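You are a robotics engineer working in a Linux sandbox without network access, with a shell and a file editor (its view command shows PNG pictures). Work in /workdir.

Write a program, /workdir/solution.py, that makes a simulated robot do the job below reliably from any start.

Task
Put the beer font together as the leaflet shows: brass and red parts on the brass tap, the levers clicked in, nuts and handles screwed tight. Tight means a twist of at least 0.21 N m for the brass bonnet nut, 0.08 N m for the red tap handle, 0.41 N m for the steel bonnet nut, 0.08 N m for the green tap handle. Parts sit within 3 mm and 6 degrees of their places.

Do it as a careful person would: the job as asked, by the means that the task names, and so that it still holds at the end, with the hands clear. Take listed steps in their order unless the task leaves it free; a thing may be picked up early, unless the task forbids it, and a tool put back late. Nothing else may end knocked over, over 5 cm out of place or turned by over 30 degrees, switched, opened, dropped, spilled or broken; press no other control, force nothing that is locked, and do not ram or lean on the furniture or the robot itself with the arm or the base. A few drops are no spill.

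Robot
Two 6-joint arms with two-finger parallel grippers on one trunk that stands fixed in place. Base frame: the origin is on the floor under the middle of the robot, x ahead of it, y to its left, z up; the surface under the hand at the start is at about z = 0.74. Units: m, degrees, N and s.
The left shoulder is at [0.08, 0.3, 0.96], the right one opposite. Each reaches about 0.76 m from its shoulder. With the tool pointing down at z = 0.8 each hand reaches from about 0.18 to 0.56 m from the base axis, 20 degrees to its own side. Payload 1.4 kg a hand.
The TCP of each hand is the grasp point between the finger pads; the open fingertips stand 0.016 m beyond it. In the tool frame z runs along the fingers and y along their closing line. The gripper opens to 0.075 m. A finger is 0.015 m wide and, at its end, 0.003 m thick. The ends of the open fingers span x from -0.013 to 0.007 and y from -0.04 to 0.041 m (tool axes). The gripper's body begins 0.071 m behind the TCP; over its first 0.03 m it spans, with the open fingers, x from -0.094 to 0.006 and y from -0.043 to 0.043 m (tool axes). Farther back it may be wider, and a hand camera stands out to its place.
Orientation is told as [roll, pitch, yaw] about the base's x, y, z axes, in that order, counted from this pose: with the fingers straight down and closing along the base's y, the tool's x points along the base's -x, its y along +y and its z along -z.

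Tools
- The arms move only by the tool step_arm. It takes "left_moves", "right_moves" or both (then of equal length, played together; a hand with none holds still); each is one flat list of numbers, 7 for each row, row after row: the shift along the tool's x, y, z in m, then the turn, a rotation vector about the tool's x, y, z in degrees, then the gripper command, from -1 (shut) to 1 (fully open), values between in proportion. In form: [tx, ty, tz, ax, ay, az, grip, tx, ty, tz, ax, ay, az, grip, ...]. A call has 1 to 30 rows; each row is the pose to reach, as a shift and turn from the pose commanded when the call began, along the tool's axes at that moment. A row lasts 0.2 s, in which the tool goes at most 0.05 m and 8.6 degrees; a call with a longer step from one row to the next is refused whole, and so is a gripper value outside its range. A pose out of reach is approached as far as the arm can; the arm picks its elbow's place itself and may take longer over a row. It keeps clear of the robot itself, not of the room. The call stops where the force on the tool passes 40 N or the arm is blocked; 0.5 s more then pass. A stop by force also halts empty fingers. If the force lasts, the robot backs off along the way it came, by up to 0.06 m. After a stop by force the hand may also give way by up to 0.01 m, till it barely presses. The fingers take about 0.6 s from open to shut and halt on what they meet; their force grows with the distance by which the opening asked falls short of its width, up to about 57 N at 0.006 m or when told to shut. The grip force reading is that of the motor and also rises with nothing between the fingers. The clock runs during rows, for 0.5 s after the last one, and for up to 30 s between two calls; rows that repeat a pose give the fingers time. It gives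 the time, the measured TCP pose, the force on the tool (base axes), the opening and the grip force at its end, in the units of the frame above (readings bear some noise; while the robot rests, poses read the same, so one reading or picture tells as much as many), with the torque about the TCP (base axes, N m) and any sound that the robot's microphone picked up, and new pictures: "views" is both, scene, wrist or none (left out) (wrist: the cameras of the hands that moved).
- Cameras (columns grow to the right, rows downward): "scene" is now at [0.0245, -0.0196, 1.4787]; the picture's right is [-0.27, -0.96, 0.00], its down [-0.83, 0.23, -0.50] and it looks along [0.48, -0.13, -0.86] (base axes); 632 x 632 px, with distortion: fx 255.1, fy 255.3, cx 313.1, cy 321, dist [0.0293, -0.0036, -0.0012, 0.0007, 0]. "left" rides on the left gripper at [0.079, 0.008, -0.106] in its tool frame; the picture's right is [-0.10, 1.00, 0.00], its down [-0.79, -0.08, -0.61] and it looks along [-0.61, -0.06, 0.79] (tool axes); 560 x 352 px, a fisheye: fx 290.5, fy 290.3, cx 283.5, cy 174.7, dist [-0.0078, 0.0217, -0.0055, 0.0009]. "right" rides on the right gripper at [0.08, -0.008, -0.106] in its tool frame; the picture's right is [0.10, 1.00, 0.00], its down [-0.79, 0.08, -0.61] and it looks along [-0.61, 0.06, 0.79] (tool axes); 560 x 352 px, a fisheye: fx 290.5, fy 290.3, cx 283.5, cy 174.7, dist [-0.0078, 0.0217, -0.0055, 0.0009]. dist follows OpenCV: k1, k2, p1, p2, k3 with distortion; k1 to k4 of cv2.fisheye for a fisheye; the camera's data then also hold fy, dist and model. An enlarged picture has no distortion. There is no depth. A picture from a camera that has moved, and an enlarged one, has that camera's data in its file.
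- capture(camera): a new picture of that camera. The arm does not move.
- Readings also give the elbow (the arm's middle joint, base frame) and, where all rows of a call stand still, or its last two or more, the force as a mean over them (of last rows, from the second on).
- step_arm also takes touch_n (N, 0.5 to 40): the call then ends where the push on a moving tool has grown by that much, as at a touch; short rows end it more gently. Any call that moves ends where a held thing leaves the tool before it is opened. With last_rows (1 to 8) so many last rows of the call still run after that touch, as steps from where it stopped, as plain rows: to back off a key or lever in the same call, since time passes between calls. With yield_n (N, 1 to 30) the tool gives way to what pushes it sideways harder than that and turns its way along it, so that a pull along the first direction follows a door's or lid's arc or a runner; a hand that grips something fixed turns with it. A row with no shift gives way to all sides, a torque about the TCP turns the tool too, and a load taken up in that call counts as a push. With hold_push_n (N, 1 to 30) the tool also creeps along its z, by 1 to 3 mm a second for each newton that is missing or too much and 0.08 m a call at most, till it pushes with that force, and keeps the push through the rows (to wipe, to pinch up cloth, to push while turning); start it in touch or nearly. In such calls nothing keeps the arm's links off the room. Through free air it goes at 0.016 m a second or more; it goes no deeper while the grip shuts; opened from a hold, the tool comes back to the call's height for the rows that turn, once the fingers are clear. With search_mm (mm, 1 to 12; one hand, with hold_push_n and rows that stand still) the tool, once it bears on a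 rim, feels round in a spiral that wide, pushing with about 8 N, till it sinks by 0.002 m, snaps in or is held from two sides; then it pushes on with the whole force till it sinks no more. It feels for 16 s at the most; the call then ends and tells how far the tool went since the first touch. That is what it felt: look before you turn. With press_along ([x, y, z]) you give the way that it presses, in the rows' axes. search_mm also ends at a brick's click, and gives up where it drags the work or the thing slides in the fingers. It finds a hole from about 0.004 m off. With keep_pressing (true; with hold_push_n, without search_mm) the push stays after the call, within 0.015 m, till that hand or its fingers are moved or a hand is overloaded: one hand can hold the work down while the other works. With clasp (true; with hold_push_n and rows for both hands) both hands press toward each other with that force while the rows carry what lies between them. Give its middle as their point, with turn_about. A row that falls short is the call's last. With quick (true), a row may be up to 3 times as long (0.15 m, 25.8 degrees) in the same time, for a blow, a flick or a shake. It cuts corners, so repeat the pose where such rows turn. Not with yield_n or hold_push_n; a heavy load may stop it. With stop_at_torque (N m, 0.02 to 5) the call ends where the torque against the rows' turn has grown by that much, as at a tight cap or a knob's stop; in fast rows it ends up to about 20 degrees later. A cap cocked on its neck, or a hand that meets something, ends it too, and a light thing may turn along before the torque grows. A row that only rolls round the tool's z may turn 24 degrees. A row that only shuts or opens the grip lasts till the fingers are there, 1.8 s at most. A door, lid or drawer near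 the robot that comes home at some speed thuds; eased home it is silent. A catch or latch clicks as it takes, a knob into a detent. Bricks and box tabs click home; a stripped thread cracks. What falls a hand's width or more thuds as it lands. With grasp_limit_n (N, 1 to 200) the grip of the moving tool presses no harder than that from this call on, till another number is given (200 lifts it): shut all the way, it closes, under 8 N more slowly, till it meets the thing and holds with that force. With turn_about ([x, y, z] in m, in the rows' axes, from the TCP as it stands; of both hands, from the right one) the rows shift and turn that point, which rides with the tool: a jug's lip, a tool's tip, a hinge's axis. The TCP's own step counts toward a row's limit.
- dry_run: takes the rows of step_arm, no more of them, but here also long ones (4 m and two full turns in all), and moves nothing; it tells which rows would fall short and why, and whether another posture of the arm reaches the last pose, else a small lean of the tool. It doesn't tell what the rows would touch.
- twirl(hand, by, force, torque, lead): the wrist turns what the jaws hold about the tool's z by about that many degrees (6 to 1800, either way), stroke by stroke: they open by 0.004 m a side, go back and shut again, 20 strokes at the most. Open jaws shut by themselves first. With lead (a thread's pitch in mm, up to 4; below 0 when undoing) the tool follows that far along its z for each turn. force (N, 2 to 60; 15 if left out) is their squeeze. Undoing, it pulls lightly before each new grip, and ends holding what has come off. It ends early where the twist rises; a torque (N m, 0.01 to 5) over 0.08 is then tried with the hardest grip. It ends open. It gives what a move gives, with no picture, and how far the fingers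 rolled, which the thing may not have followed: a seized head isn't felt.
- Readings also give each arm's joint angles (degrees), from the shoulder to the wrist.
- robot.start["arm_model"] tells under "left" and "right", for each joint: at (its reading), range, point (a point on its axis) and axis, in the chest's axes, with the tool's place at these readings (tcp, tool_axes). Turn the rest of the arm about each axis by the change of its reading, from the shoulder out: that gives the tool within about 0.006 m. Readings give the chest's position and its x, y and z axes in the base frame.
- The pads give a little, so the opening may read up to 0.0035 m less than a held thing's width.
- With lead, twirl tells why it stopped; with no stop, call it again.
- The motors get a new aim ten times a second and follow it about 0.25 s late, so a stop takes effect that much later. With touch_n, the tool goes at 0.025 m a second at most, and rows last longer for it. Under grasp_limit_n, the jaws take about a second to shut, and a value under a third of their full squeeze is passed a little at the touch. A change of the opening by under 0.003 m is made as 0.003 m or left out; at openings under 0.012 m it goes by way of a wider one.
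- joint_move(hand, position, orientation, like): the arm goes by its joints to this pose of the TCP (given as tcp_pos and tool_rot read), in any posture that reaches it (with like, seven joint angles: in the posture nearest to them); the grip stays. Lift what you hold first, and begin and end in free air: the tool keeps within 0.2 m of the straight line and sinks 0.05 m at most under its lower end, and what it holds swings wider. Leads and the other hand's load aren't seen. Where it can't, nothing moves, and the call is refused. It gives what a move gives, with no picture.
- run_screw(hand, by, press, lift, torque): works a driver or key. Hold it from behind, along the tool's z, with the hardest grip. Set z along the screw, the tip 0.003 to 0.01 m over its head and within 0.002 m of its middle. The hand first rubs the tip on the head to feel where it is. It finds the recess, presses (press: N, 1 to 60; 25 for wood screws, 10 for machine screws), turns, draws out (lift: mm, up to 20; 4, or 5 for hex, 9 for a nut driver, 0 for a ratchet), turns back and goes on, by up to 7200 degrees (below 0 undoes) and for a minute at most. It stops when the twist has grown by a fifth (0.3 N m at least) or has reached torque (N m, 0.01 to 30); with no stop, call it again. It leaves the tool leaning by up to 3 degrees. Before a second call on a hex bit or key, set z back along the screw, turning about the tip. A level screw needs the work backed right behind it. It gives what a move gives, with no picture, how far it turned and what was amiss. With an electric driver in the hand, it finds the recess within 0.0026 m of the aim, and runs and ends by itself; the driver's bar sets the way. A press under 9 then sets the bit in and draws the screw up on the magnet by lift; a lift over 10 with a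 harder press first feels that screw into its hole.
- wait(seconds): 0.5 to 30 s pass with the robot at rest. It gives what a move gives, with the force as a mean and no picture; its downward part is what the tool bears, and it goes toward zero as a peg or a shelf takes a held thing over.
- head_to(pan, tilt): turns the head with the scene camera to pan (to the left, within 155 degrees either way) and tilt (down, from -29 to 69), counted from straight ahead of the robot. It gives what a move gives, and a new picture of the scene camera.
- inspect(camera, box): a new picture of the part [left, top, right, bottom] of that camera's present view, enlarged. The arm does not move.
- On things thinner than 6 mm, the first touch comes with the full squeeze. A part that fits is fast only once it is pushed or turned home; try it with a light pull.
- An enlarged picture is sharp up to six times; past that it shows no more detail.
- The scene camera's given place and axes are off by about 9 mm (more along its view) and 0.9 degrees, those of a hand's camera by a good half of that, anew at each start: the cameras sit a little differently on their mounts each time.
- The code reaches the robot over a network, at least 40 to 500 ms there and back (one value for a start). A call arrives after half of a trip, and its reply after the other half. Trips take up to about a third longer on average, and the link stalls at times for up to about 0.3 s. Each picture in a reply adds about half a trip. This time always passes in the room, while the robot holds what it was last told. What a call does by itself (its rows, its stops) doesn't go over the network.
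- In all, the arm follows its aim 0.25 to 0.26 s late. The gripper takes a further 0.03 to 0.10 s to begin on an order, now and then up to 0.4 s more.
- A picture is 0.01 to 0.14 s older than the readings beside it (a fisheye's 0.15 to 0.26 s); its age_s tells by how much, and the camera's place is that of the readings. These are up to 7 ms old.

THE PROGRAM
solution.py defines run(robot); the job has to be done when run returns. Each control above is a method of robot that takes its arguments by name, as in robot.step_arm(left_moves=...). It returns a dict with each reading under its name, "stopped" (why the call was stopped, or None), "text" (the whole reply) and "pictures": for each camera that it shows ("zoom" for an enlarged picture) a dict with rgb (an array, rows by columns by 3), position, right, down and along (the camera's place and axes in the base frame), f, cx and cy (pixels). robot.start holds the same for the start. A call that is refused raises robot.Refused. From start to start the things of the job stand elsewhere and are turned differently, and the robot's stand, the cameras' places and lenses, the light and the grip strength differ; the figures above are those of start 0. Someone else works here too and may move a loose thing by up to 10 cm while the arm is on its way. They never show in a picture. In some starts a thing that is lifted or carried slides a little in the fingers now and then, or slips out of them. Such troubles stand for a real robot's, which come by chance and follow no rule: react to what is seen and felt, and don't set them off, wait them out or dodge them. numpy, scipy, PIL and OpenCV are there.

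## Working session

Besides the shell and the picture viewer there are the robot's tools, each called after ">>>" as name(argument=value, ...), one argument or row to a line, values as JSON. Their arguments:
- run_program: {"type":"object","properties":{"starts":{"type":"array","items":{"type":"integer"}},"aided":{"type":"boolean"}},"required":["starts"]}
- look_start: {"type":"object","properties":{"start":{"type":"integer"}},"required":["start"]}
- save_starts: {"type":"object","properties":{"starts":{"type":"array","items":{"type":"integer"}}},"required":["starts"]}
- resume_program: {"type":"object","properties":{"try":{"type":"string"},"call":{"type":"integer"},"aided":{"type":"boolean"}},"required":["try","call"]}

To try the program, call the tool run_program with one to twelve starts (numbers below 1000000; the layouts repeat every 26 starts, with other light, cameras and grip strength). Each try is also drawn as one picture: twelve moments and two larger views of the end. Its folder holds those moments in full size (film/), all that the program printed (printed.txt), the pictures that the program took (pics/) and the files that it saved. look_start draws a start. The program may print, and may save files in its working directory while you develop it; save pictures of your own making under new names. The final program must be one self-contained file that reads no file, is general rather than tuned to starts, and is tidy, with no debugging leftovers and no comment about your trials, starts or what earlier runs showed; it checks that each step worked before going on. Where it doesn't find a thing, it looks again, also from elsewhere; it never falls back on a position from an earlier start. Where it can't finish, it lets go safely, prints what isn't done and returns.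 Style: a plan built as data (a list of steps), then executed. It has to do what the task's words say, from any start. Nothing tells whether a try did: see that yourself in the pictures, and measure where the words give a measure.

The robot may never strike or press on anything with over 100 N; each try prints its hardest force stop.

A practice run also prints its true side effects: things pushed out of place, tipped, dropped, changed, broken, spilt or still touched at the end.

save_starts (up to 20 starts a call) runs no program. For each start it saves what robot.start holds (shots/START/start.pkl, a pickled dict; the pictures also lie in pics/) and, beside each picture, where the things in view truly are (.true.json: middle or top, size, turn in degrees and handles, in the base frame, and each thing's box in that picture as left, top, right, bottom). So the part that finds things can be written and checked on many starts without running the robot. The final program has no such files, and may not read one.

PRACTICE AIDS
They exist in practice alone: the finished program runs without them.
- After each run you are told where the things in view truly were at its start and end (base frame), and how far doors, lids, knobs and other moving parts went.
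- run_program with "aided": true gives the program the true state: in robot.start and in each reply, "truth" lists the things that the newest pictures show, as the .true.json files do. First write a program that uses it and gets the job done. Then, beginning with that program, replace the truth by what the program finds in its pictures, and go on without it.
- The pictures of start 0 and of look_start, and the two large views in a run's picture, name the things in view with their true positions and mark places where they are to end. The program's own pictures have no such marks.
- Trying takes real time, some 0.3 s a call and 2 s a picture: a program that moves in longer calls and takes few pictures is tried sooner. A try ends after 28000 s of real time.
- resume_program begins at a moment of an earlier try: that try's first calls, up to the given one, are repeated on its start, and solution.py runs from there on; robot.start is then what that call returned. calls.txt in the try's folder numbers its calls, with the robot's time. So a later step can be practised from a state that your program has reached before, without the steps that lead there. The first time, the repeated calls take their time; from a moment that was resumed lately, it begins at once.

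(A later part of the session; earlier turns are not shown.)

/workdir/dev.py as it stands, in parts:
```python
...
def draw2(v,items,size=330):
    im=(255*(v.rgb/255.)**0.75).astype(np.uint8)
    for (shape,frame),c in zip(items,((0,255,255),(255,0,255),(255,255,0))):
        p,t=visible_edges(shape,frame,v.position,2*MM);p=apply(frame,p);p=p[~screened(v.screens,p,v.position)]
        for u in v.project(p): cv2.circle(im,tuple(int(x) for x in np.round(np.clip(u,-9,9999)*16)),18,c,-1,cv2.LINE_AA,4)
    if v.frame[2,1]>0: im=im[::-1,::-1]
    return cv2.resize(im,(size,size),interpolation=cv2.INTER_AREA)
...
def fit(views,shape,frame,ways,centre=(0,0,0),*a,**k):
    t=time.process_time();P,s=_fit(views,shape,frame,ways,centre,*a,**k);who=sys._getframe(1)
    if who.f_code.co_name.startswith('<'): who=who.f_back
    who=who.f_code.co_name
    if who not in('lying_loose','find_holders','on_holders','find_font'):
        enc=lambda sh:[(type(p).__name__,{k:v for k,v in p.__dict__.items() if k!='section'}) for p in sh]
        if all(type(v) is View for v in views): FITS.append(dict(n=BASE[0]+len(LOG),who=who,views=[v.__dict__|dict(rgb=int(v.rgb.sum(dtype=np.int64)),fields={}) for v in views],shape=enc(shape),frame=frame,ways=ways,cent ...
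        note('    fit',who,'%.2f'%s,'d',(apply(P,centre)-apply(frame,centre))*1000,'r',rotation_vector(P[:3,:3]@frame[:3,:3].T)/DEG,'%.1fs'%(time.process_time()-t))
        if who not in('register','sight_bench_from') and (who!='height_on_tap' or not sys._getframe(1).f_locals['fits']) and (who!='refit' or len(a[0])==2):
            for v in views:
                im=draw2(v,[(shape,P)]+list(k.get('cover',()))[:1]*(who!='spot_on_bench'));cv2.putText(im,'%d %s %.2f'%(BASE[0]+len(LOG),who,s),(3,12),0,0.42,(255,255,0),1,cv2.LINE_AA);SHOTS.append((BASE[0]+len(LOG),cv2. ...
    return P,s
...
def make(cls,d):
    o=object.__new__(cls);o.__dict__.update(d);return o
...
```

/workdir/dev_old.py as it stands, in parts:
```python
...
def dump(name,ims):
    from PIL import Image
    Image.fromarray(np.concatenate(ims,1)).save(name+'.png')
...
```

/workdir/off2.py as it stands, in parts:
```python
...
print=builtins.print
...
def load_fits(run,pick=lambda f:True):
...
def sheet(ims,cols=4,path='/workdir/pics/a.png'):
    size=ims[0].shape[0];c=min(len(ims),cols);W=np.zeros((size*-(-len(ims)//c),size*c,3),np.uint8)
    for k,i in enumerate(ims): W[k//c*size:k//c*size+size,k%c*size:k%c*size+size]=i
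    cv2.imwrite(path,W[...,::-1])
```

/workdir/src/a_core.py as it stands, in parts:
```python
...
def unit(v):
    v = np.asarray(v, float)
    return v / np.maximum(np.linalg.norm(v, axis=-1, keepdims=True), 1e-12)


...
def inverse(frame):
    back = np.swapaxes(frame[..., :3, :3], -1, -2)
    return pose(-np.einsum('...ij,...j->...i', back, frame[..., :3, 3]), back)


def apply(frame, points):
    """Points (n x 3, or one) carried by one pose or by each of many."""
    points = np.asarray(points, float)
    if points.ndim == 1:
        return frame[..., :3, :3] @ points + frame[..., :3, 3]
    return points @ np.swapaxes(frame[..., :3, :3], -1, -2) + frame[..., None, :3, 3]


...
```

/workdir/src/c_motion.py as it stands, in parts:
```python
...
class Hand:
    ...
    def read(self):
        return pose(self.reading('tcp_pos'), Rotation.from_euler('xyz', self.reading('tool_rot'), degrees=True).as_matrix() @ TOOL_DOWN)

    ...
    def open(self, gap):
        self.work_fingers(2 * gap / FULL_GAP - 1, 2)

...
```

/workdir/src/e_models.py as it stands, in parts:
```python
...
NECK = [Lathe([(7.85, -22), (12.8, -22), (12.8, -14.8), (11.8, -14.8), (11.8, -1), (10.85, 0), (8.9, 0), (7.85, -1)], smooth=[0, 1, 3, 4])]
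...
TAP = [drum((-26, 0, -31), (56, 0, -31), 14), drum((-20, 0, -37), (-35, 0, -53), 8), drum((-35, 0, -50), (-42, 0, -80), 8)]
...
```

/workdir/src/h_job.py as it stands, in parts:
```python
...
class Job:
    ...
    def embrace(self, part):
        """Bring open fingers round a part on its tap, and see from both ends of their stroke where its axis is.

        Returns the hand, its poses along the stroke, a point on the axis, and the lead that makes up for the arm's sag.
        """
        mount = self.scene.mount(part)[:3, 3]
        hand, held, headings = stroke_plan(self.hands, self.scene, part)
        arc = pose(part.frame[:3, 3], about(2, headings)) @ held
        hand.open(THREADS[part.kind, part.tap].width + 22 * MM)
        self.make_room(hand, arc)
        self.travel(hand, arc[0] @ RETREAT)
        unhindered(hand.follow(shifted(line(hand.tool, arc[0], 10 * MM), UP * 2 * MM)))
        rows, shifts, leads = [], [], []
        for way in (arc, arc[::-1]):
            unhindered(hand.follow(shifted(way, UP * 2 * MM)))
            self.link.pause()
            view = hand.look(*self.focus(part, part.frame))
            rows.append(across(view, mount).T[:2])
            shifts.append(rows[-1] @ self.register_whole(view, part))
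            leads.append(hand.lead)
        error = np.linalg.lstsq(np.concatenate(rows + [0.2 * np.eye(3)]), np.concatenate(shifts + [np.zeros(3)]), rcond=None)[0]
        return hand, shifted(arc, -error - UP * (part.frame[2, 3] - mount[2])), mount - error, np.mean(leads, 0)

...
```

```bash
cd /workdir; cat src/f_scene.py
```

```text
# ---------------------------------------------------------------------------------------------- the scene

SKINS = {kind: skin(shape) for kind, shape in SHAPES.items()}
MIDDLES = {kind: UP * points[:, 2].max() / 2 for kind, points in SKINS.items()}


def stances(kind):
    """The ways in which a part may rest on the bench or lean on something, with its middle over the origin."""
    tilts = {'lever': (94, 72, 116), 'handle': (87, 72, 104), 'badge': (-90,)}.get(kind, (0,))
    axes = (about(2, np.radians(np.arange(0, 360, 12) if tilts[0] else [0]))[:, None] @ about(1, np.radians(tilts))).reshape(-1, 3, 3)
    frames = pose(-axes @ MIDDLES[kind], axes)
    return shifted(frames, UP * (TABLE - apply(frames, SKINS[kind])[..., 2:].min(1)))


def standing(yaws, lean=0):
    return pose(UP * TABLE, about(2, np.radians(yaws)) @ about(1, lean))


@dataclass(eq=False)
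class Part:
    """One of the twelve parts. Its frame is None while its place isn't known or it is in a hand."""
    kind: str
    tap: str
    frame: np.ndarray = None
    fitted: bool = False
    way: object = None  # by which it was taken to the tap, till it has been seen in its place there

    @property
    def colour(self):
        if self.kind in ('badge', 'handle'):
            return {'brass': 'red', 'steel': 'green'}[self.tap]
        return 'white' if self.kind == 'ring' else self.tap

    @property
    def shape(self):
        return SHAPES[self.kind]

    @property
    def middle(self):
        return apply(self.frame, MIDDLES[self.kind])

    @property
    def screwed(self):
        return self.kind in ('nut', 'handle')

    def __str__(self):
        return f"{self.tap} tap's ring" if self.kind == 'ring' else f'{self.colour} {self.kind}'


def rested(kind, frame, eye, supports):
    """A pose that looks the same from the eye but rests on the bench or on the supports, or None."""
    marks = np.array([0 * UP, 2 * MIDDLES[kind]])
    places = apply(frame, marks)
    rays = unit(eye - places)
    lifts = np.arange(-36, 45) * MM
    if abs(frame[2, 2]) > 0.9:
        frames, cost = shifted(frame, lifts[:, None] * rays[0]), 0
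    else:
        low, high = (places[k] + lift.reshape(-1, 1) * rays[k] for k, lift in enumerate(np.meshgrid(lifts[::2], lifts[::2])))
        axis = unit(high - low)
        axes = rotation(np.cross(frame[:3, 2], axis)) @ frame[:3, :3]
        frames = pose((low + high) / 2 - axis * MIDDLES[kind][2], axes)
        cost = 0.3 * abs(np.linalg.norm(high - low, axis=-1) - marks[1, 2])
    points = np.c_[SKINS[kind], np.zeros(len(SKINS[kind]))]
    free = least_distance(frames, points, supports + [block(pose(UP * TABLE), (0, -900, -50), (900, 900, 0))]) > -1.2 * MM
    if not free.any():
        return None
    return frames[np.argmin(np.where(free, apply(frames, MIDDLES[kind])[:, 2] + cost, np.inf))]


def distinct(found, apart, point=np.zeros(3)):
    """Scored poses, the best first, without those that lie close to a better one."""
    kept = []
    for item in sorted(found, key=lambda item: -item[1]):
        if all(np.linalg.norm(apply(item[0], point) - apply(other[0], point)) > apart for other in kept):
            kept.append(item)
    return kept


def solids_of(things):
    return [piece.solid(frame) for shape, frame in things for piece in shape]


class Scene:
    """Where the font, the leaflet, the holders and the parts are."""

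    def __init__(self):
        self.parts = {(kind, tap): Part(kind, tap) for kind in SHAPES for tap in NECKS}
        self.font = self.leaflet = self.bench = None
        self.holders, self.refuted = [], []

    def mount(self, part):
        """The top of the neck or of the socket that takes a part."""
        neck = self.font @ NECKS[part.tap]
        return neck @ SOCKET_FROM_NECK if part.kind == 'badge' else neck

    def stack(self, part):
        """The shape of that neck or socket with the other parts that are on it by now."""
        if part.kind == 'badge':
            return SOCKET
        others = [other for other in self.parts.values() if other.fitted and other.tap == part.tap and other.kind not in ('badge', part.kind)]
        return NECK + [piece for other in others for piece in raised(other.shape, (other.frame - self.mount(part))[2, 3] / MM)]

    def area(self):
        """The stretch of bench round the font on which the parts lie."""
        return block(self.font, (FRONT - 10, -560, -50), (WALL, 560, 50))

    def fixtures(self):
        """The shapes and poses of all that stands tall."""
        found = [(TOWER, self.font), (LEAFLET, self.leaflet)]
        for neck in NECKS.values():
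            found += [(TAP + NECK, self.font @ neck), (SOCKET, self.font @ neck @ SOCKET_FROM_NECK)]
        return found

    def supports(self):
        """The shapes and poses of the low things that a part may lie on."""
        return [(PLATE, self.font)] + [(HOLDERS[kind], frame) for kind, frame in self.holders]

    def placed(self, without=()):
        """The shapes and poses of the parts."""
        return [(part.shape, part.frame) for part in self.parts.values() if part.frame is not None and part not in without]

    def things(self, without=()):
        return self.fixtures() + self.supports() + self.placed(without)

    def solids(self, without=()):
        """All that an arm has to keep clear of, with the robot's trunk and what lies beyond the mapped bench."""
        level = pose([*self.font[:2, 3], TABLE], self.font[:3, :3])
        tops = [((FRONT, -900, -80), (400, 900, 0)), ((-900, 360, -80), (400, 900, 0)), ((-900, -900, -80), (400, -480, 0))]
        return solids_of(self.things(without)) + [block(level, *corners, kind=Top) for corners in tops] + [
            block(pose(), (-200, -440, 700), (160, 440, 875)), block(self.font, (WALL, -900, 0), (400, 900, 900)),
            block(self.font, (-400, 600, 0), (200, 900, 100)), block(self.font, (-400, -900, 0), (200, -590, 170))]

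    def solids_round(self, part):
        """The same without the neck or socket that takes a part, and without what is on it."""
        mount = self.mount(part)[:3, 3]
        return [solid for solid in self.solids([part]) if np.linalg.norm((solid.frame[:3, 3] - mount)[:2]) > 4 * MM or solid.frame[2, 3] < mount[2] - 20 * MM]

    def wood(self, side):
        """For each place on the bench map, the share of bare wood in a square round it."""
        bare = looks_like_wood(self.bench.rgb) * self.bench.seen * (self.area().distance(self.bench.points) < 0)
        return cv2.blur(bare.astype(np.float32), (int(side / self.bench.step),) * 2, borderType=cv2.BORDER_CONSTANT)

    def free_spots(self, kind, count):
        """Some poses in which a part could be laid down on bare wood."""
        random, size = np.random.default_rng(len(self.refuted)), 2 * MIDDLES[kind][2]
        places = self.bench.points[self.wood(size + 30 * MM) > 0.9]
        if not len(places):
            return []
        flat = [stance for stance in stances(kind) if np.isclose(stance[2, 2], stances(kind)[0][2, 2])]
        frames = shifted(random.choice(flat, 600), random.choice(places, 600) * [1, 1, 0])
        points = np.c_[SKINS[kind][::4], np.zeros(len(SKINS[kind][::4]))]
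        room = least_distance(shifted(frames, UP * 5 * MM), points, self.solids())
        return frames[room > 15 * MM][:count]

    def map_bench(self, head, step=0.8 * MM):
        tiles = [head.look(apply(self.font, [x, y, 0]), 0.16) for x in (-0.11, 0.1) for y in np.linspace(-0.48, 0.48, 5)]
        self.bench = BenchMap(tiles, apply(self.font, [-0.025, 0, 0]), (0.235, 0.58), step)

    def find_font(self, head):
        """Find the font by its base plate and then by its necks, and the leaflet behind it."""
        whole = head.look()
        bench = BenchMap([whole], (0.55, 0), (0.3, 0.45), 2 * MM)
        fits = []
        for guess in search(bench, PLATE, standing([-6, -3, 0, 3, 6]), 'black', 4 * MM, 2)[0]:
            close = head.look(apply(guess, [0.01, 0, 0]), 0.19)
            fits.append(fit([close], PLATE, guess, freedom((4, 4, 0), (0, 0, 2)), blurs=(4 * MM, 2 * MM, 1 * MM), spacing=4 * MM, cover=[(TOWER, guess)]))
        plate, score = max(fits, key=lambda item: item[1], default=(None, 0))
        if score < 0.3:
            raise Trouble('the font is not in sight')
        necks = [Lathe(NECK[0].corners / MM, neck, NECK[0].smooth) for neck in NECKS.values()]
        self.font, _ = fit([head.look(apply(plate, [0.04, 0, 0.236]), 0.13)], necks, plate, freedom((5, 5, 2), (0, 0, 0.3)), blurs=(3 * MM, 1.2 * MM, 0.5 * MM))
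        places = np.array(list(itertools.product(np.arange(0.03, 0.16, 0.008), np.arange(-0.5, 0.5, 0.008), [0])))
        guesses = shifted(standing([-6, -3, 0, 3, 6], LEAFLET_LEAN)[:, None], plate[:3, 3] * [1, 1, 0] + places).reshape(-1, 4, 4)
        scores = Match([whole], LEAFLET, guesses[len(guesses) // 2], 20 * MM).score(guesses, 6 * MM)
        self.leaflet, _ = fit([whole], LEAFLET, guesses[scores.argmax()], freedom((5, 5, 0), (0, 2, 2)), blurs=(5 * MM, 2 * MM), spacing=12 * MM)

    def trust(self, bench, colour, known=()):
        """Weights that take from a bench map what the things found so far account for."""
        out = np.ones(bench.rgb.shape, np.float32)
        for shape, frame in self.supports():
            for piece in shape:
                hull = outline(bench, apply(frame, skin([piece])))
                cv2.fillConvexPoly(out, hull, (*[0.6 if piece is PLATE[1] else 1] * 2, colour not in ('steel', 'white')))
            for pixel in bench.project(apply(frame, visible_edges(shape, frame, bench.position, 2 * MM)[0])):
                cv2.circle(out, np.round(pixel).astype(int), 3, (0.25, 0.25, colour not in ('steel', 'white')), -1)
        for shape, frame in self.fixtures() + list(known):
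            for piece in shape:
                hull = outline(bench, apply(frame, skin([piece])))
                cv2.polylines(cv2.fillConvexPoly(out, hull, 0), [hull], True, 0, 4)
        return out * (bench.seen * (self.area().distance(bench.points) < 0))[..., None]

    def find_holders(self):
        self.holders = []
        for kind, shape in HOLDERS.items():
            trust = self.trust(self.bench, 'white', self.supports())
            guesses, _ = search(self.bench, shape, standing(range(-60, 61, 6)), 'white', 3 * MM, 4, trust)
            fits = [fit([self.bench], shape, guess, freedom((2, 2, 0), (0, 0, 3)), blurs=(2 * MM, 0.8 * MM), spacing=3 * MM) for guess in guesses]
            self.holders += [(kind, frame) for frame, score in distinct(fits, 0.05)[:2] if score > 0.3]

    def on_holders(self, part):
        """Scored poses of a ring or a badge where it came: on a holder."""
        found = []
        for frame in (frame @ ON_HOLDER[kind] for kind, frame in self.holders if kind == part.kind):
            if part.kind == 'badge':
                frame, score = fit([self.bench], part.shape, frame, freedom((1, 1, 0), (0, 1, 2)), blurs=(1.5 * MM, 0.6 * MM))
                shares = {colour: painted(self.bench, apply(frame, skin(part.shape[:1])), colour) for colour in ('red', 'green')}
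                if shares[part.colour] == max(0.08, *shares.values()):
                    found.append((frame, 0.6 + score))
            elif (frame[1, 3] > self.font[1, 3]) == (part.tap == 'brass'):
                found.append((frame, 1.0))
        return found

    def lying_loose(self, part, bench):
        """Scored poses at which a bench map shows something like the part."""
        shape, middle = part.shape, MIDDLES[part.kind]
        trust = self.trust(bench, part.colour, self.placed([part]) + [(holder[1:], frame) for holder, frame in self.supports()[1:]])
        blur = np.clip(middle[2] / 12, 1 * MM, 2.4 * MM)
        found = []
        for guess, rough in zip(*search(bench, shape, stances(part.kind), part.colour, blur, 5, trust)):
            lying = guess[2, 2] < 0.5
            level = along(guess[:3, 3], guess[:3, 2] * [1, 1, 0])[:3, :3] if lying else np.eye(3)
            ways = freedom((0, 2, 3), (4, 6, 0), level) if lying else freedom((2, 2, 0))
            frame, score = fit([bench], shape, guess, ways, middle, (blur, 0.6 * MM))
            frame = rested(part.kind, frame, bench.position, solids_of(self.supports()))
            if frame is not None:
                inside, around = (painted(bench, apply(frame, skin(shape[:1])), part.colour, band) for band in (0, 10))
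                if inside > (0.1 if part.kind == 'badge' else 0.22):
                    found.append((frame, (0.6 * rough + 0.4 * score) * (1 - 0.4 * around)))
        return found

    def refute(self, part):
        """Note that a part could not be taken where it seemed to be."""
        self.refuted.append((part, part.middle))

    def choose(self, part, found, least):
        """Take the best of some scored poses at which no hand has yet looked for the part in vain."""
        for frame, score in distinct(found, 0.015, MIDDLES[part.kind]):
            misses = [np.linalg.norm(apply(frame, MIDDLES[part.kind]) - place) < 0.012 for other, place in self.refuted if other is part]
            if score * 0.6 ** sum(misses) > least:
                part.frame = frame
                return True
        return False

    def survey(self, head):
        """Find the holders and all parts that aren't on the font yet."""
        loose = [self.parts[kind, tap] for kind in ('badge', 'ring', 'handle', 'nut', 'collar', 'lever') for tap in NECKS]
        loose = [part for part in loose if not part.fitted]
        last_seen = [[] if part.frame is None else [(part.frame, 0.33)] for part in loose]
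        for part in loose:
            part.frame = None
        self.map_bench(head)
        self.find_holders()
        for part, before in zip(loose, last_seen):
            if not self.choose(part, self.on_holders(part), 0.7):
                self.choose(part, self.lying_loose(part, self.bench) + before, 0.3)
```

```bash
cd /workdir; cat src/g_plan.py; cat off2.py; cat t32.py; dmesg 2>/dev/null | tail -5
```

```text
# ---------------------------------------------------------------------------------------------- grips and ways

TIP_CORNERS = np.array([[7, 0, 16], [-5, 0, 16]]) * MM
HOVER = 35 * MM
RETREAT = pose([0, 0, -45 * MM])


def straddle(lean, beyond, low, flipped=False):
    """The tool's pose in the frame of a turned part: the fingertips reach beyond its axis and down to low (millimetres)."""
    axes = tool_axes(0, lean * DEG) @ about(2, flipped * np.pi)
    corners = TIP_CORNERS @ axes.T
    return pose([beyond * MM - corners[:, 0].max(), 0, low * MM - corners[:, 2].min()], axes)


@dataclass
class Grip:
    tool: np.ndarray  # in the part's frame
    width: float
    penalty: float
    for_tap: bool     # the others serve to bring a part to a better place on the bench

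    @property
    def opening(self):
        return min(self.width + 11 * MM, FULL_GAP)


def upright_grips(width, *lows):
    return [Grip(straddle(lean, 7, low), width * MM, abs(lean - 35) / 200 + 0.2 * k, lean >= 0)
            for k, low in enumerate(lows) for lean in (-15, 0, 12, 24, 32, 40, 47, 53, 60, 68)]


def side_grips(beyond, stations):
    """Grips across a long part; a station is the fingers' low, the width there, a penalty, and whether it suits the tap."""
    return [Grip(straddle(lean, beyond * depth, low, flipped), width * MM, abs(lean - 90) / 150 + penalty + 0.5 * (1 - depth), for_tap and not flipped)
            for low, width, penalty, for_tap in stations for lean in range(48, 133, 14) for flipped in (False, True) for depth in (1, 0.55)]


def rim_grips(width):
    """Grips across a badge's disc; the shallow ones can take it when it lies flat."""
    choices = [(lean, roll, 8) for lean in (30, 40, 50, 58, 65, 72, 80) for roll in (0, 15, -15, 30, -30, 40, -40, 48, -48)]
    choices += [(lean, roll, 15.5) for lean in (60, 70, 80, 90) for roll in (0, 30, -30)]
    grips = []
    for lean, roll, beyond in choices:
        axes = about(0, roll * DEG) @ tool_axes(0, lean * DEG)
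        grips.append(Grip(pose(UP * 52 * MM - axes @ UP * beyond * MM, axes), width * MM, abs(roll) / 300 + abs(lean - 50) / 600 + 0.7 * (beyond > 8), True))
    return grips


@dataclass
class Fitting:
    """How a kind of part is held and put on. The heights are those of its foot over the neck or socket."""
    grips: list
    squeeze: float
    ready: float     # clear of the tap
    entry: float     # where it has to be lined up
    release: float
    seat: float
    hole: float = 0  # how far above its foot it has to be lined up


LEVER_STATIONS = [(31, 8, 0, True), (41, 8.5, 0.15, True), (19, 8, 0.1, False), (2, 14.5, 0.1, False)]
HANDLE_STATIONS = [(3, 19.5, 0, True), (24, 21, 0.2, True), (46, 24, 0.3, True), (70, 27, 0.2, False)]
FITTINGS = {
    'badge': Fitting(rim_grips(61), 30, 18 * MM, 0, -17 * MM, -16.5 * MM),
    'lever': Fitting(side_grips(3.5, LEVER_STATIONS), 45, 16 * MM, 0, -18 * MM, -18 * MM),
    'ring': Fitting(upright_grips(21, -5, -1), 25, 52 * MM, 36 * MM, 9 * MM, 0),
    'nut': Fitting(upright_grips(31, 2, 7), 30, 48 * MM, 21 * MM, -4 * MM, -8 * MM, hole=15 * MM),
    'collar': Fitting(upright_grips(20, 1), 25, 50 * MM, 36 * MM, 12 * MM, 10 * MM),
    'handle': Fitting(side_grips(7, HANDLE_STATIONS), 45, 52 * MM, 36 * MM, 27 * MM, 20.5 * MM),
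}


def upward(tools):
    """The way up that keeps a part between the fingers."""
    closing = tools[..., :3, 1]
    return unit(UP - closing * closing[..., 2:])


def rate(hand, passes, gap, solids):
    """How easily a hand gets through some poses (first axis), for each of many choices: 0 is barely, 1 is well."""
    quality = hand.slack(passes).min(0) / (12 * DEG)
    reached = quality > 0
    if reached.any():
        room = hand.clearance(passes[:, reached].reshape(-1, 4, 4), gap, solids).reshape(len(passes), -1).min(0)
        quality[reached] = np.minimum(quality[reached], room / (12 * MM))
    return quality


def varied(merits, attempt):
    """Merits that are the more mixed up the more attempts have failed, so that the next one goes about it differently."""
    return merits * np.random.default_rng([attempt, len(merits)]).uniform(1 - 0.2 * min(attempt, 3), 1, len(merits))


def in_sight(eyes, point, solids):
    """From which of some places nothing blocks the view of a point."""
    probes = point + (eyes - point)[:, None] * np.linspace(0.12, 0.9, 14)[:, None]
    return least_distance(pose(probes.reshape(-1, 3)), np.zeros((1, 4)), solids).reshape(probes.shape[:2]).min(1) > 1 * MM


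@dataclass
class Option:
    """A hand and a grip for a part whose frame is spun about its axis to suit them."""
    hand: Hand
    grip: Grip
    frame: np.ndarray
    quality: float


@dataclass
class Way:
    """A hand takes a part from source to target with one grip."""
    hand: Hand
    grip: Grip
    source: np.ndarray
    target: np.ndarray
    merit: float
    to_tap: bool = True


def best_way(starts, ends):
    ways = [Way(a.hand, a.grip, a.frame, b.frame, min(a.quality, b.quality, 1) * (1 - a.grip.penalty + 0.05 * (min(a.quality, 2) + min(b.quality, 2))))
            for a in starts for b in ends if a.hand is b.hand and a.grip is b.grip]
    return max(ways, key=lambda way: way.merit, default=Way(None, None, None, None, 0))


class Planner:
    """Chooses the hand and the grip for one part."""

    def __init__(self, hands, scene, part, attempt=0):
        self.hands, self.scene, self.part, self.fitting, self.attempt = hands, scene, part, FITTINGS[part.kind], attempt
        self.spins = pose(axes=about(2, np.radians([0] if part.kind == 'badge' else range(0, 360, 10))))
        self.solids = scene.solids([part])

    def bench_passes(self, tools):
        return np.array([shifted(tools, share * HOVER * upward(tools)) for share in (0, 0.5, 1)])

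    def tap_passes(self, tools):
        released = shifted(tools, UP * self.fitting.release)
        return np.array([released, released @ RETREAT, shifted(tools, UP * self.fitting.ready)])

    def options(self, frame, choices, passes, solids, rise=0.0):
        """Those of some pairs of a hand and a grip that can be used on the part in a pose, each with its best spin."""
        frames = (frame if self.part.kind == 'badge' else along(frame[:3, 3], frame[:3, 2])) @ self.spins
        found = []
        for (hand, grip), favour in zip(choices, varied(np.ones(len(choices)), max(self.attempt - 1, 0))):
            tools = frames @ grip.tool
            usable = np.flatnonzero((abs(tools[:, 2, 1]) < 0.75) & (tools[:, 2, 2] < 0.5) & (hand.slack(tools) > 0))
            if len(usable):
                way = passes(tools[usable])
                quality = rate(hand, way, grip.opening, solids)
                quality *= np.where(in_sight(hand.camera(way[-1])[:, :3, 3], apply(frame, MIDDLES[self.part.kind]) + UP * rise, solids), 1, 0.4)
                best = np.argmax(np.minimum(quality, 1.5) * (1 - 0.8 * abs(tools[usable, 2, 1])) + 0.02 * quality)
                found.append(Option(hand, grip, frames[usable[best]], favour * min(quality[best], 2 * favour ** 3)))
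        return [option for option in found if option.quality > 0]

    def on_bench(self, frame, choices, solids=None):
        return self.options(frame, choices, self.bench_passes, solids or self.solids)

    def way(self):
        """The way to the tap or, if that is poor, to a free spot on the bench from which there is a good one."""
        part, scene = self.part, self.scene
        choices = list(itertools.product(self.hands, self.fitting.grips))
        at_tap = self.options(scene.mount(part), [choice for choice in choices if choice[1].for_tap], self.tap_passes, scene.solids_round(part), self.fitting.ready)
        here = self.on_bench(part.frame, choices)
        if max((option.quality for option in here), default=0) < 0.1:
            here = self.on_bench(part.frame, choices, scene.solids([other for other in scene.parts.values() if not other.fitted])) or here
        best = best_way(here, at_tap)
        return best if best.merit > 0.45 else self.detour(*map(leading, (here, at_tap)), best)

    def detour(self, here, at_tap, best):
        bar = 1.4 * best.merit
        for frame in self.scene.free_spots(self.part.kind, 80) if here else ():
            second = best_way(self.on_bench(frame, [(option.hand, option.grip) for option in at_tap]), at_tap)
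            if second.merit < max(bar, 0.45):
                continue
            first = best_way(here, self.on_bench(frame, [(option.hand, option.grip) for option in here]))
            merit = min(first.merit, second.merit) * (0.7 + 0.3 * min(second.merit, 1))
            if merit > bar:
                best, bar, first.to_tap = first, merit, False
            if bar > 0.8 * best_way(here, here).merit and not best.to_tap:
                break
        return best


def leading(options, count=4):
    """The best few options of each hand."""
    ranked = sorted(options, key=lambda option: -min(option.quality, 1) * (1 - option.grip.penalty))
    return [option for k, option in enumerate(ranked) if sum(other.hand is option.hand for other in ranked[:k]) < count]


SIGHT = unit([-0.35, 0, 0.94])


def spotter_pose(spotter, worker, point, marks, solids, obstacles, attempt):
    """A pose from which the idle hand's camera sees some marks round a point, across the working hand's view; or None."""
    headings, leans, distances = (a.ravel() for a in np.meshgrid(np.radians(range(-110, 111, 10)), np.radians(range(25, 91, 13)), (0.26, 0.31, 0.37)))
    axes = tool_axes(headings, leans)
    tools = pose(point - np.einsum('nij,nj->ni', axes, spotter.mount[:3, 3] + distances[:, None] * SIGHT), axes)
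    tools = np.concatenate([[spotter.tool], tools])
    quality = np.minimum(rate(spotter, tools[None], spotter.gap, obstacles + worker.solids()) / 2, 1)
    tools, quality = tools[quality > 0.4], quality[quality > 0.4]
    if not len(tools):
        return None
    cameras, screens = spotter.camera(tools), worker.screens(worker.tool)
    offsets = point - cameras[:, :3, 3]
    facing = np.einsum('nij,j,ni->n', tools[:, :3, :3], SIGHT, unit(offsets)) > np.cos(12 * DEG)
    across = np.linalg.norm(np.cross(unit(offsets), unit(point - worker.camera(worker.tool)[:3, 3])), axis=-1)
    seen = np.array([1 - screened(screens, marks, eye).mean() for eye in cameras[:, :3, 3]])
    merit = facing * in_sight(cameras[:, :3, 3], point, solids) * quality ** 0.5 * across * seen / np.linalg.norm(offsets, axis=-1) ** 0.5
    merit *= np.where(abs(tools - spotter.tool).max((1, 2)) < 1e-9, 0.5 if attempt else 1.25, 1)
    return tools[varied(merit, attempt).argmax()] if merit.max() > 0.25 else None


@dataclass
class Thread:
    """How a part is screwed down; twists are in newton metres."""
    turns: float
    width: float
    low: float       # of the fingertips over the part's foot, in millimetres
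    stop: float      # the twist that ends a quick stroke
    squeezes: tuple  # for the quick strokes, and then for each try at tightening
    needed: float
    aim: float


THREADS = {
    ('nut', 'brass'): Thread(3, 31 * MM, 2, 0.17, (25, 50, 70), 0.21, 0.42),
    ('nut', 'steel'): Thread(3, 31 * MM, 2, 0.2, (30, 70), 0.41, 0.7),
    ('handle', 'brass'): Thread(4, 19.5 * MM, 6, 0.14, (25, 35, 50), 0.08, 0.27),
    ('handle', 'steel'): Thread(4, 19.5 * MM, 6, 0.14, (25, 35, 50), 0.08, 0.27),
}


def stroke_plan(hands, scene, part):
    """The hand, the grip and the headings, from first to last, of the longest easy clockwise stroke round a part."""
    fitting, thread = FITTINGS[part.kind], THREADS[part.kind, part.tap]
    headings, best = np.radians(range(120, -121, -5)), (0,)
    frames, solids = pose(scene.mount(part)[:3, 3], about(2, headings)), scene.solids_round(part)
    for hand, lean in itertools.product(hands, (62, 70, 80, 90)):
        held = straddle(lean, 10, thread.low)
        tools = shifted(frames @ held, UP * fitting.seat)
        quality = rate(hand, np.array([tools, tools @ RETREAT, shifted(tools, UP * 8 * MM)]), thread.width + 16 * MM, solids)
        for first, count in itertools.product(range(len(headings)), range(7, 24)):
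            span = quality[first:first + count]
            merit = len(span) * min(span.min(), 0.8) + np.minimum(span, 2).mean()
            if span.min() > 0.3 and merit > best[0]:
                best = merit, hand, held, headings[first:first + count]
    if not best[0]:
        raise Trouble('no hand can turn it')
    return best[1:]


def overlook_pose(hand, spot, solids):
    """A pose from which a hand's camera looks steeply down on a spot of the bench, or None."""
    headings, leans, distances = (a.ravel() for a in np.meshgrid(np.radians(range(-90, 91, 15)), np.radians(range(-25, 26, 10)), (0.3, 0.36, 0.42)))
    axes = tool_axes(headings, leans)
    tools = pose(spot - np.einsum('nij,nj->ni', axes, hand.mount[:3, 3] + distances[:, None] * hand.mount[:3, 2]), axes)
    merit = np.minimum(rate(hand, tools[None], hand.gap, solids), 2) * -(axes @ hand.mount[:3, 2])[:, 2] * distances
    return tools[merit.argmax()] if merit.max() > 0.25 else None


def calibration_poses(hand, scene, solids, count):
    """Poses with widely differing joint angles, in each of which the hand's camera looks at bare wood."""
    random, tries = np.random.default_rng(0), 6000
    wood = scene.wood(0.16)
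    spots = random.choice(scene.bench.points[wood >= min(0.6, np.percentile(wood, 80))], tries)
    axes = tool_axes(random.uniform(-120, 120, tries) * DEG, random.uniform(-35, 22, tries) * DEG) @ about(0, random.uniform(-28, 28, tries) * DEG)
    rays = axes @ hand.mount[:3, 2]
    tools = pose(spots - rays * random.uniform(0.24, 0.34, (tries, 1)) - axes @ hand.mount[:3, 3], axes)
    tools = tools[(rays[:, 2] < -0.55) & (hand.slack(tools) > 15 * DEG)][:500]
    tools = tools[hand.clearance(tools, FULL_GAP, solids) > 0.9 * FAR]
    q, chosen = hand.joints(tools) * [2, 2, 2, 1.5, 1.5, 0.6], [0]
    while len(chosen) < min(count, len(tools)):
        chosen.append(cdist(q, q[chosen]).min(1).argmax())
    return tools[chosen[:len(tools)]]
import glob,os
os.environ['OMP_NUM_THREADS']='1'
for _f in sorted(glob.glob('/workdir/src/[a-x]_*.py'))+['/workdir/dev.py']: exec(compile(open(_f).read(),_f,'exec'))
import builtins
print=builtins.print
def note(*a): print(*a)

import json
def lv(p):
    d=json.load(open(p+'.json'));d['rgb']=np.array(Image.open(p+'.png').convert('RGB'));return View(d)
def load_fits(run,pick=lambda f:True):
    F=[f for f in pickle.load(open(f'/workdir/runs/{run}/fits.pkl','rb')) if pick(f)];want={tuple(np.round(v['centre'],1)) for f in F for v in f['views']};ims={}
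    for p in glob.glob(f'/workdir/runs/{run}/pics/*.json'):
        d=json.load(open(p))
        if any(abs(d['cx']-w[0])+abs(d['cy']-w[1])<0.3 for w in want):
            im=np.array(Image.open(p[:-5]+'.png').convert('RGB'));ims[int(im.sum(dtype=np.int64))]=im
    dec=lambda sh:[Lathe(d['corners']/MM,d['frame'],d['smooth']) if t=='Lathe' else Brick(d['low']/MM,d['high']/MM) for t,d in sh]
    for f in F:
        f['views']=[make(View,v|dict(rgb=ims[v['rgb']])) for v in f['views']];f['shape']=dec(f['shape']);f['cover']=[(dec(s),x) for s,x in f['cover']]
    return F
def sheet(ims,cols=4,path='/workdir/pics/a.png'):
    size=ims[0].shape[0];c=min(len(ims),cols);W=np.zeros((size*-(-len(ims)//c),size*c,3),np.uint8)
    for k,i in enumerate(ims): W[k//c*size:k//c*size+size,k%c*size:k%c*size+size]=i
    cv2.imwrite(path,W[...,::-1])
exec(open('off2.py').read())
import off2
for k in map(int,sys.argv[1:]):
    sc=pickle.load(open(f'pics/scene{k}.pkl','rb'));old={key:p.middle for key,p in sc.parts.items()}
    b=sc.bench;b.fields={};sc.map_bench=lambda h:None;off2.LOG[:]=[];off2.note=lambda *a:None
    ch=off2.Scene.choose;S={}
    def choose(self,part,found,least):
        d=off2.distinct(found,0.015,off2.MIDDLES[part.kind]);S[part.kind,part.tap]=[round(x[1],2) for x in d[:2]];return ch(self,part,found,least)
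    off2.Scene.choose=choose;sc.survey(None);off2.Scene.choose=ch
    print(k,len(sc.holders),' '.join('%s%s:%s%s'%(key[1][0],key[0][:3],'NONE' if p.frame is None else '%.0f'%(1000*np.linalg.norm(p.middle-old[key])),S[key]) for key,p in sc.parts.items() if key[0]!='ring').replace(', ','/'))
```

```bash
cd /workdir; cat sh.py; cat > t49.py <<'X'
exec(open('off2.py').read())
import off2
ims=[]
for run in sys.argv[1:]:
    F=load_fits(run,lambda f:f['who'] in('register','register_whole') and f['s']<0.2)
    for f in F:
        v=f['views'][0]
        im=draw2(v,[(f['shape'],f['P'])]+f['cover'][:1],400);cv2.putText(im,'%s %d %.2f'%(run[-2:],f['n'],f['s']),(3,14),0,0.5,(255,255,0),1,cv2.LINE_AA);ims.append(im)
sheet(ims[:16],4)
print(len(ims))
X
python3 t49.py 037_start2 037_start3 037_start5 037_start6
for s in 1 2 3 5 6 9; do grep -h "fit register" runs/037_start$s/notes.txt | awk '{print $4}' | sort -n | awk '{a[NR]=$1} END{print NR,a[1],a[int(NR*.05)],a[int(NR*.25)],a[int(NR*.5)],a[int(NR*.75)]}'; done
```

```text
import pickle,sys,cv2,numpy as np
run=sys.argv[1];lo,hi=(int(sys.argv[2]),int(sys.argv[3])) if len(sys.argv)>2 else (0,10**9);size=int(sys.argv[4]) if len(sys.argv)>4 else 250
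ims=[cv2.resize(cv2.imdecode(j,1),(size,size),interpolation=cv2.INTER_AREA) for n,j in pickle.load(open(f'runs/{run}/shots.pkl','rb')) if lo<=n<=hi][:24]
c=min(len(ims),1500//size);W=np.zeros((size*-(-len(ims)//c),size*c,3),np.uint8)
for k,i in enumerate(ims): W[k//c*size:k//c*size+size,k%c*size:k%c*size+size]=i
cv2.imwrite('pics/a.png',W)
14
178 0.22 0.30 0.37 0.42 0.47
208 0.12 0.19 0.32 0.39 0.46
220 0.18 0.26 0.31 0.39 0.45
172 0.19 0.29 0.36 0.42 0.45
249 0.00 0.33 0.40 0.44 0.47
222 0.20 0.24 0.34 0.42 0.47
```

View /workdir/pics/a.png

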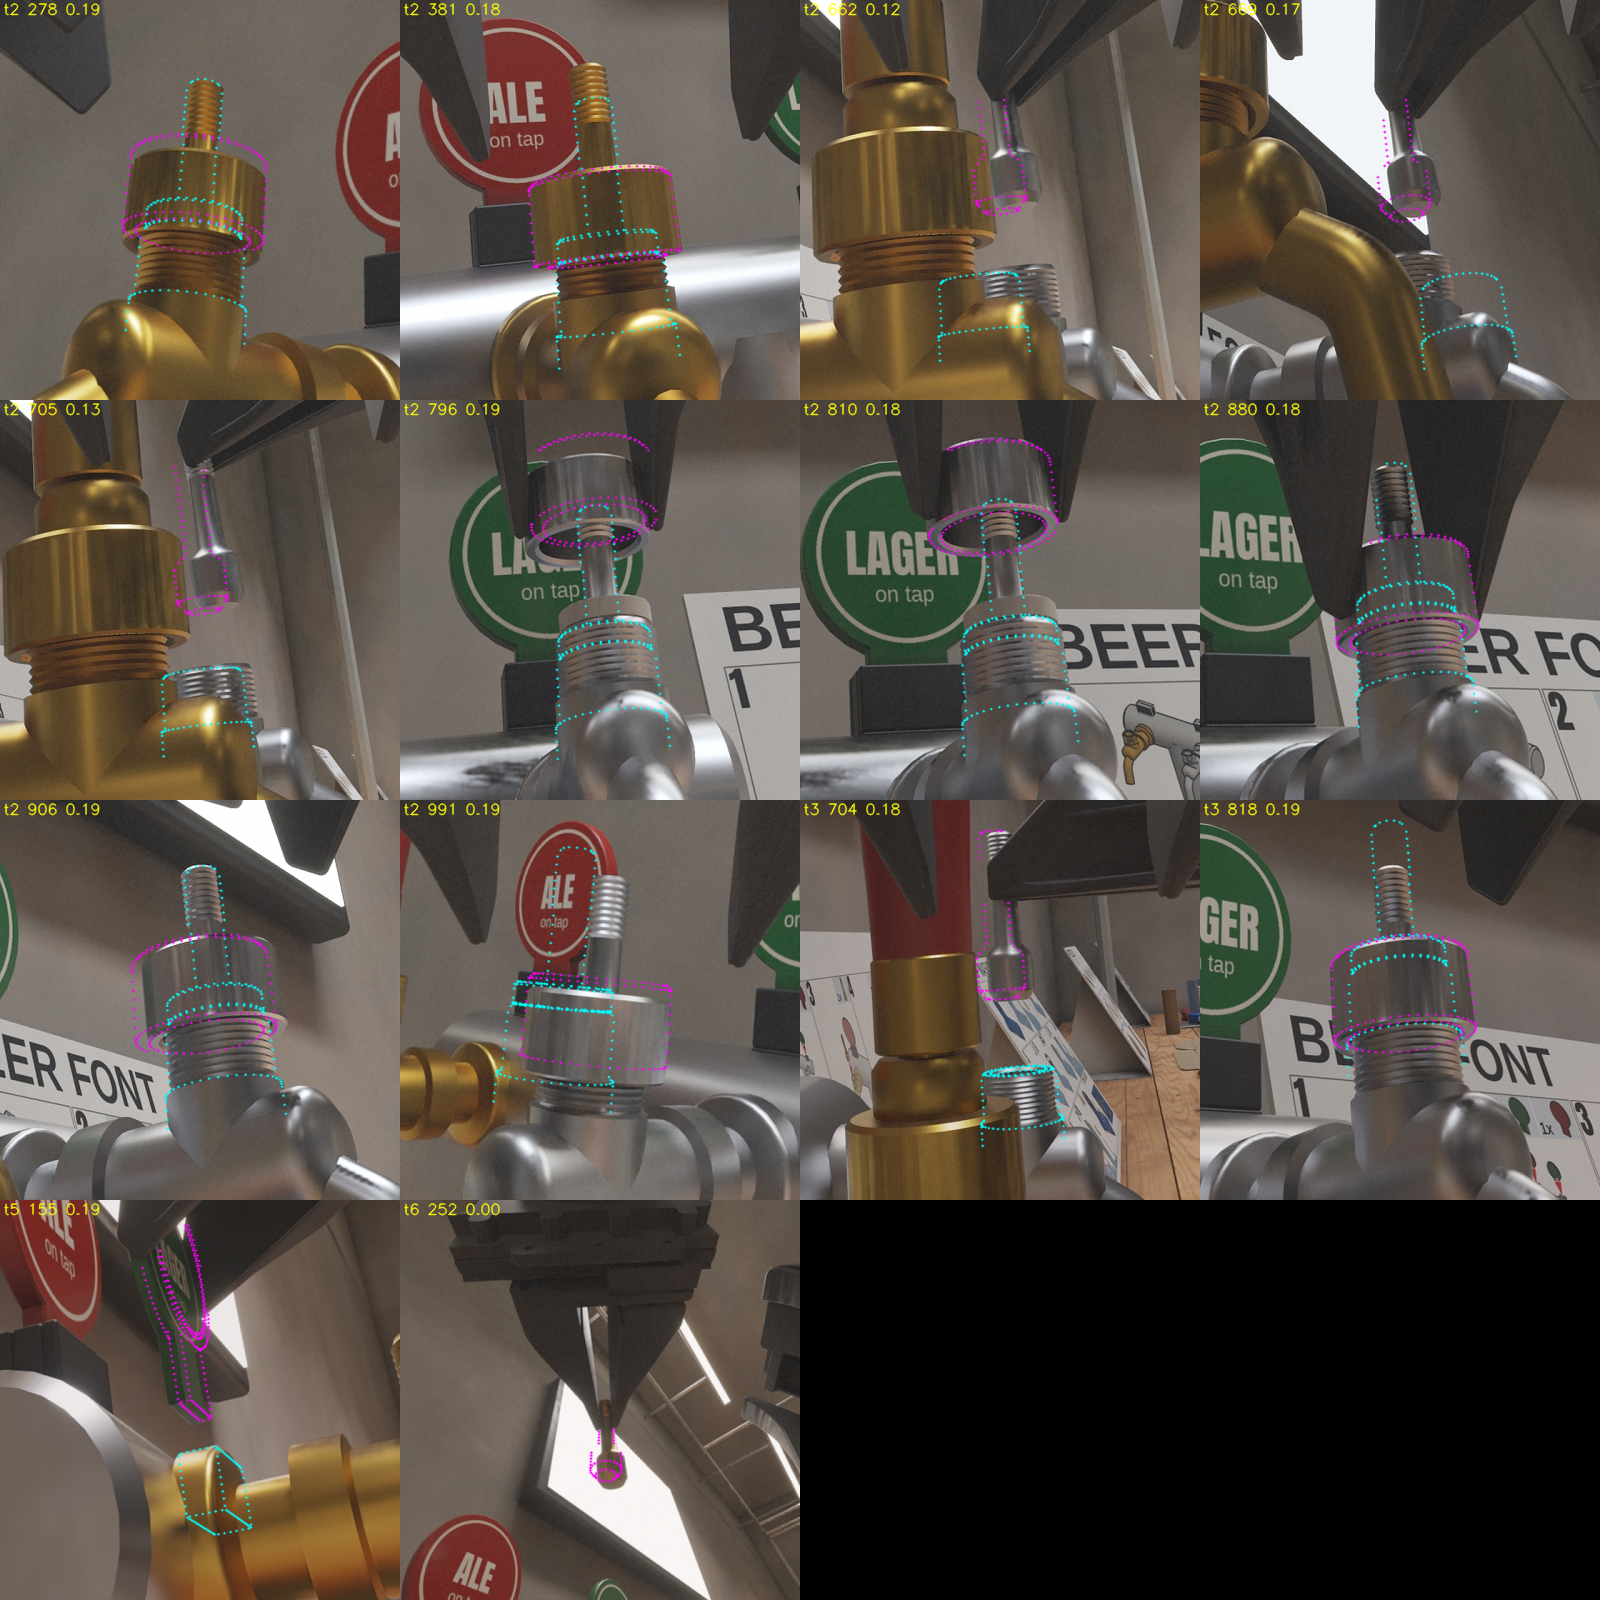

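```bash
cd /workdir; cat > t50.py <<'X'
exec(open('off2.py').read())
import off2
ims=[];out=[]
for run in ['037_start1','037_start5','037_start6','037_start9','037_start3','037_start2']:
    F=load_fits(run,lambda f:f['who'] in('register','register_whole') and f['s']>0.42 and f['shape'][0][0]=='Lathe')
    seen=[]
    for f in F:
        v=f['views'][0];loc=apply(inverse(f['P']),v.position)
        if any(np.linalg.norm(loc-s)<0.03 for s in seen): continue
        seen.append(loc);out.append((run,f['n'],v.__dict__,f['P'],loc))
print(len(out));pickle.dump(out,open('pics/tapviews.pkl','wb'))
out.sort(key=lambda o:-abs(unit(o[4])[1]))
for run,n,v,P,loc in out[:40:5]+out[-4:]:
    v=make(View,v);im=draw2(v,[(TAP+NECK,P)],500);cv2.putText(im,'%s %d %s'%(run[-2:],n,np.round(loc*1000)),(3,14),0,0.5,(255,255,0),1,cv2.LINE_AA);ims.append(im)
sheet(ims,4)
X
python3 t50.py
```

```text
152
```

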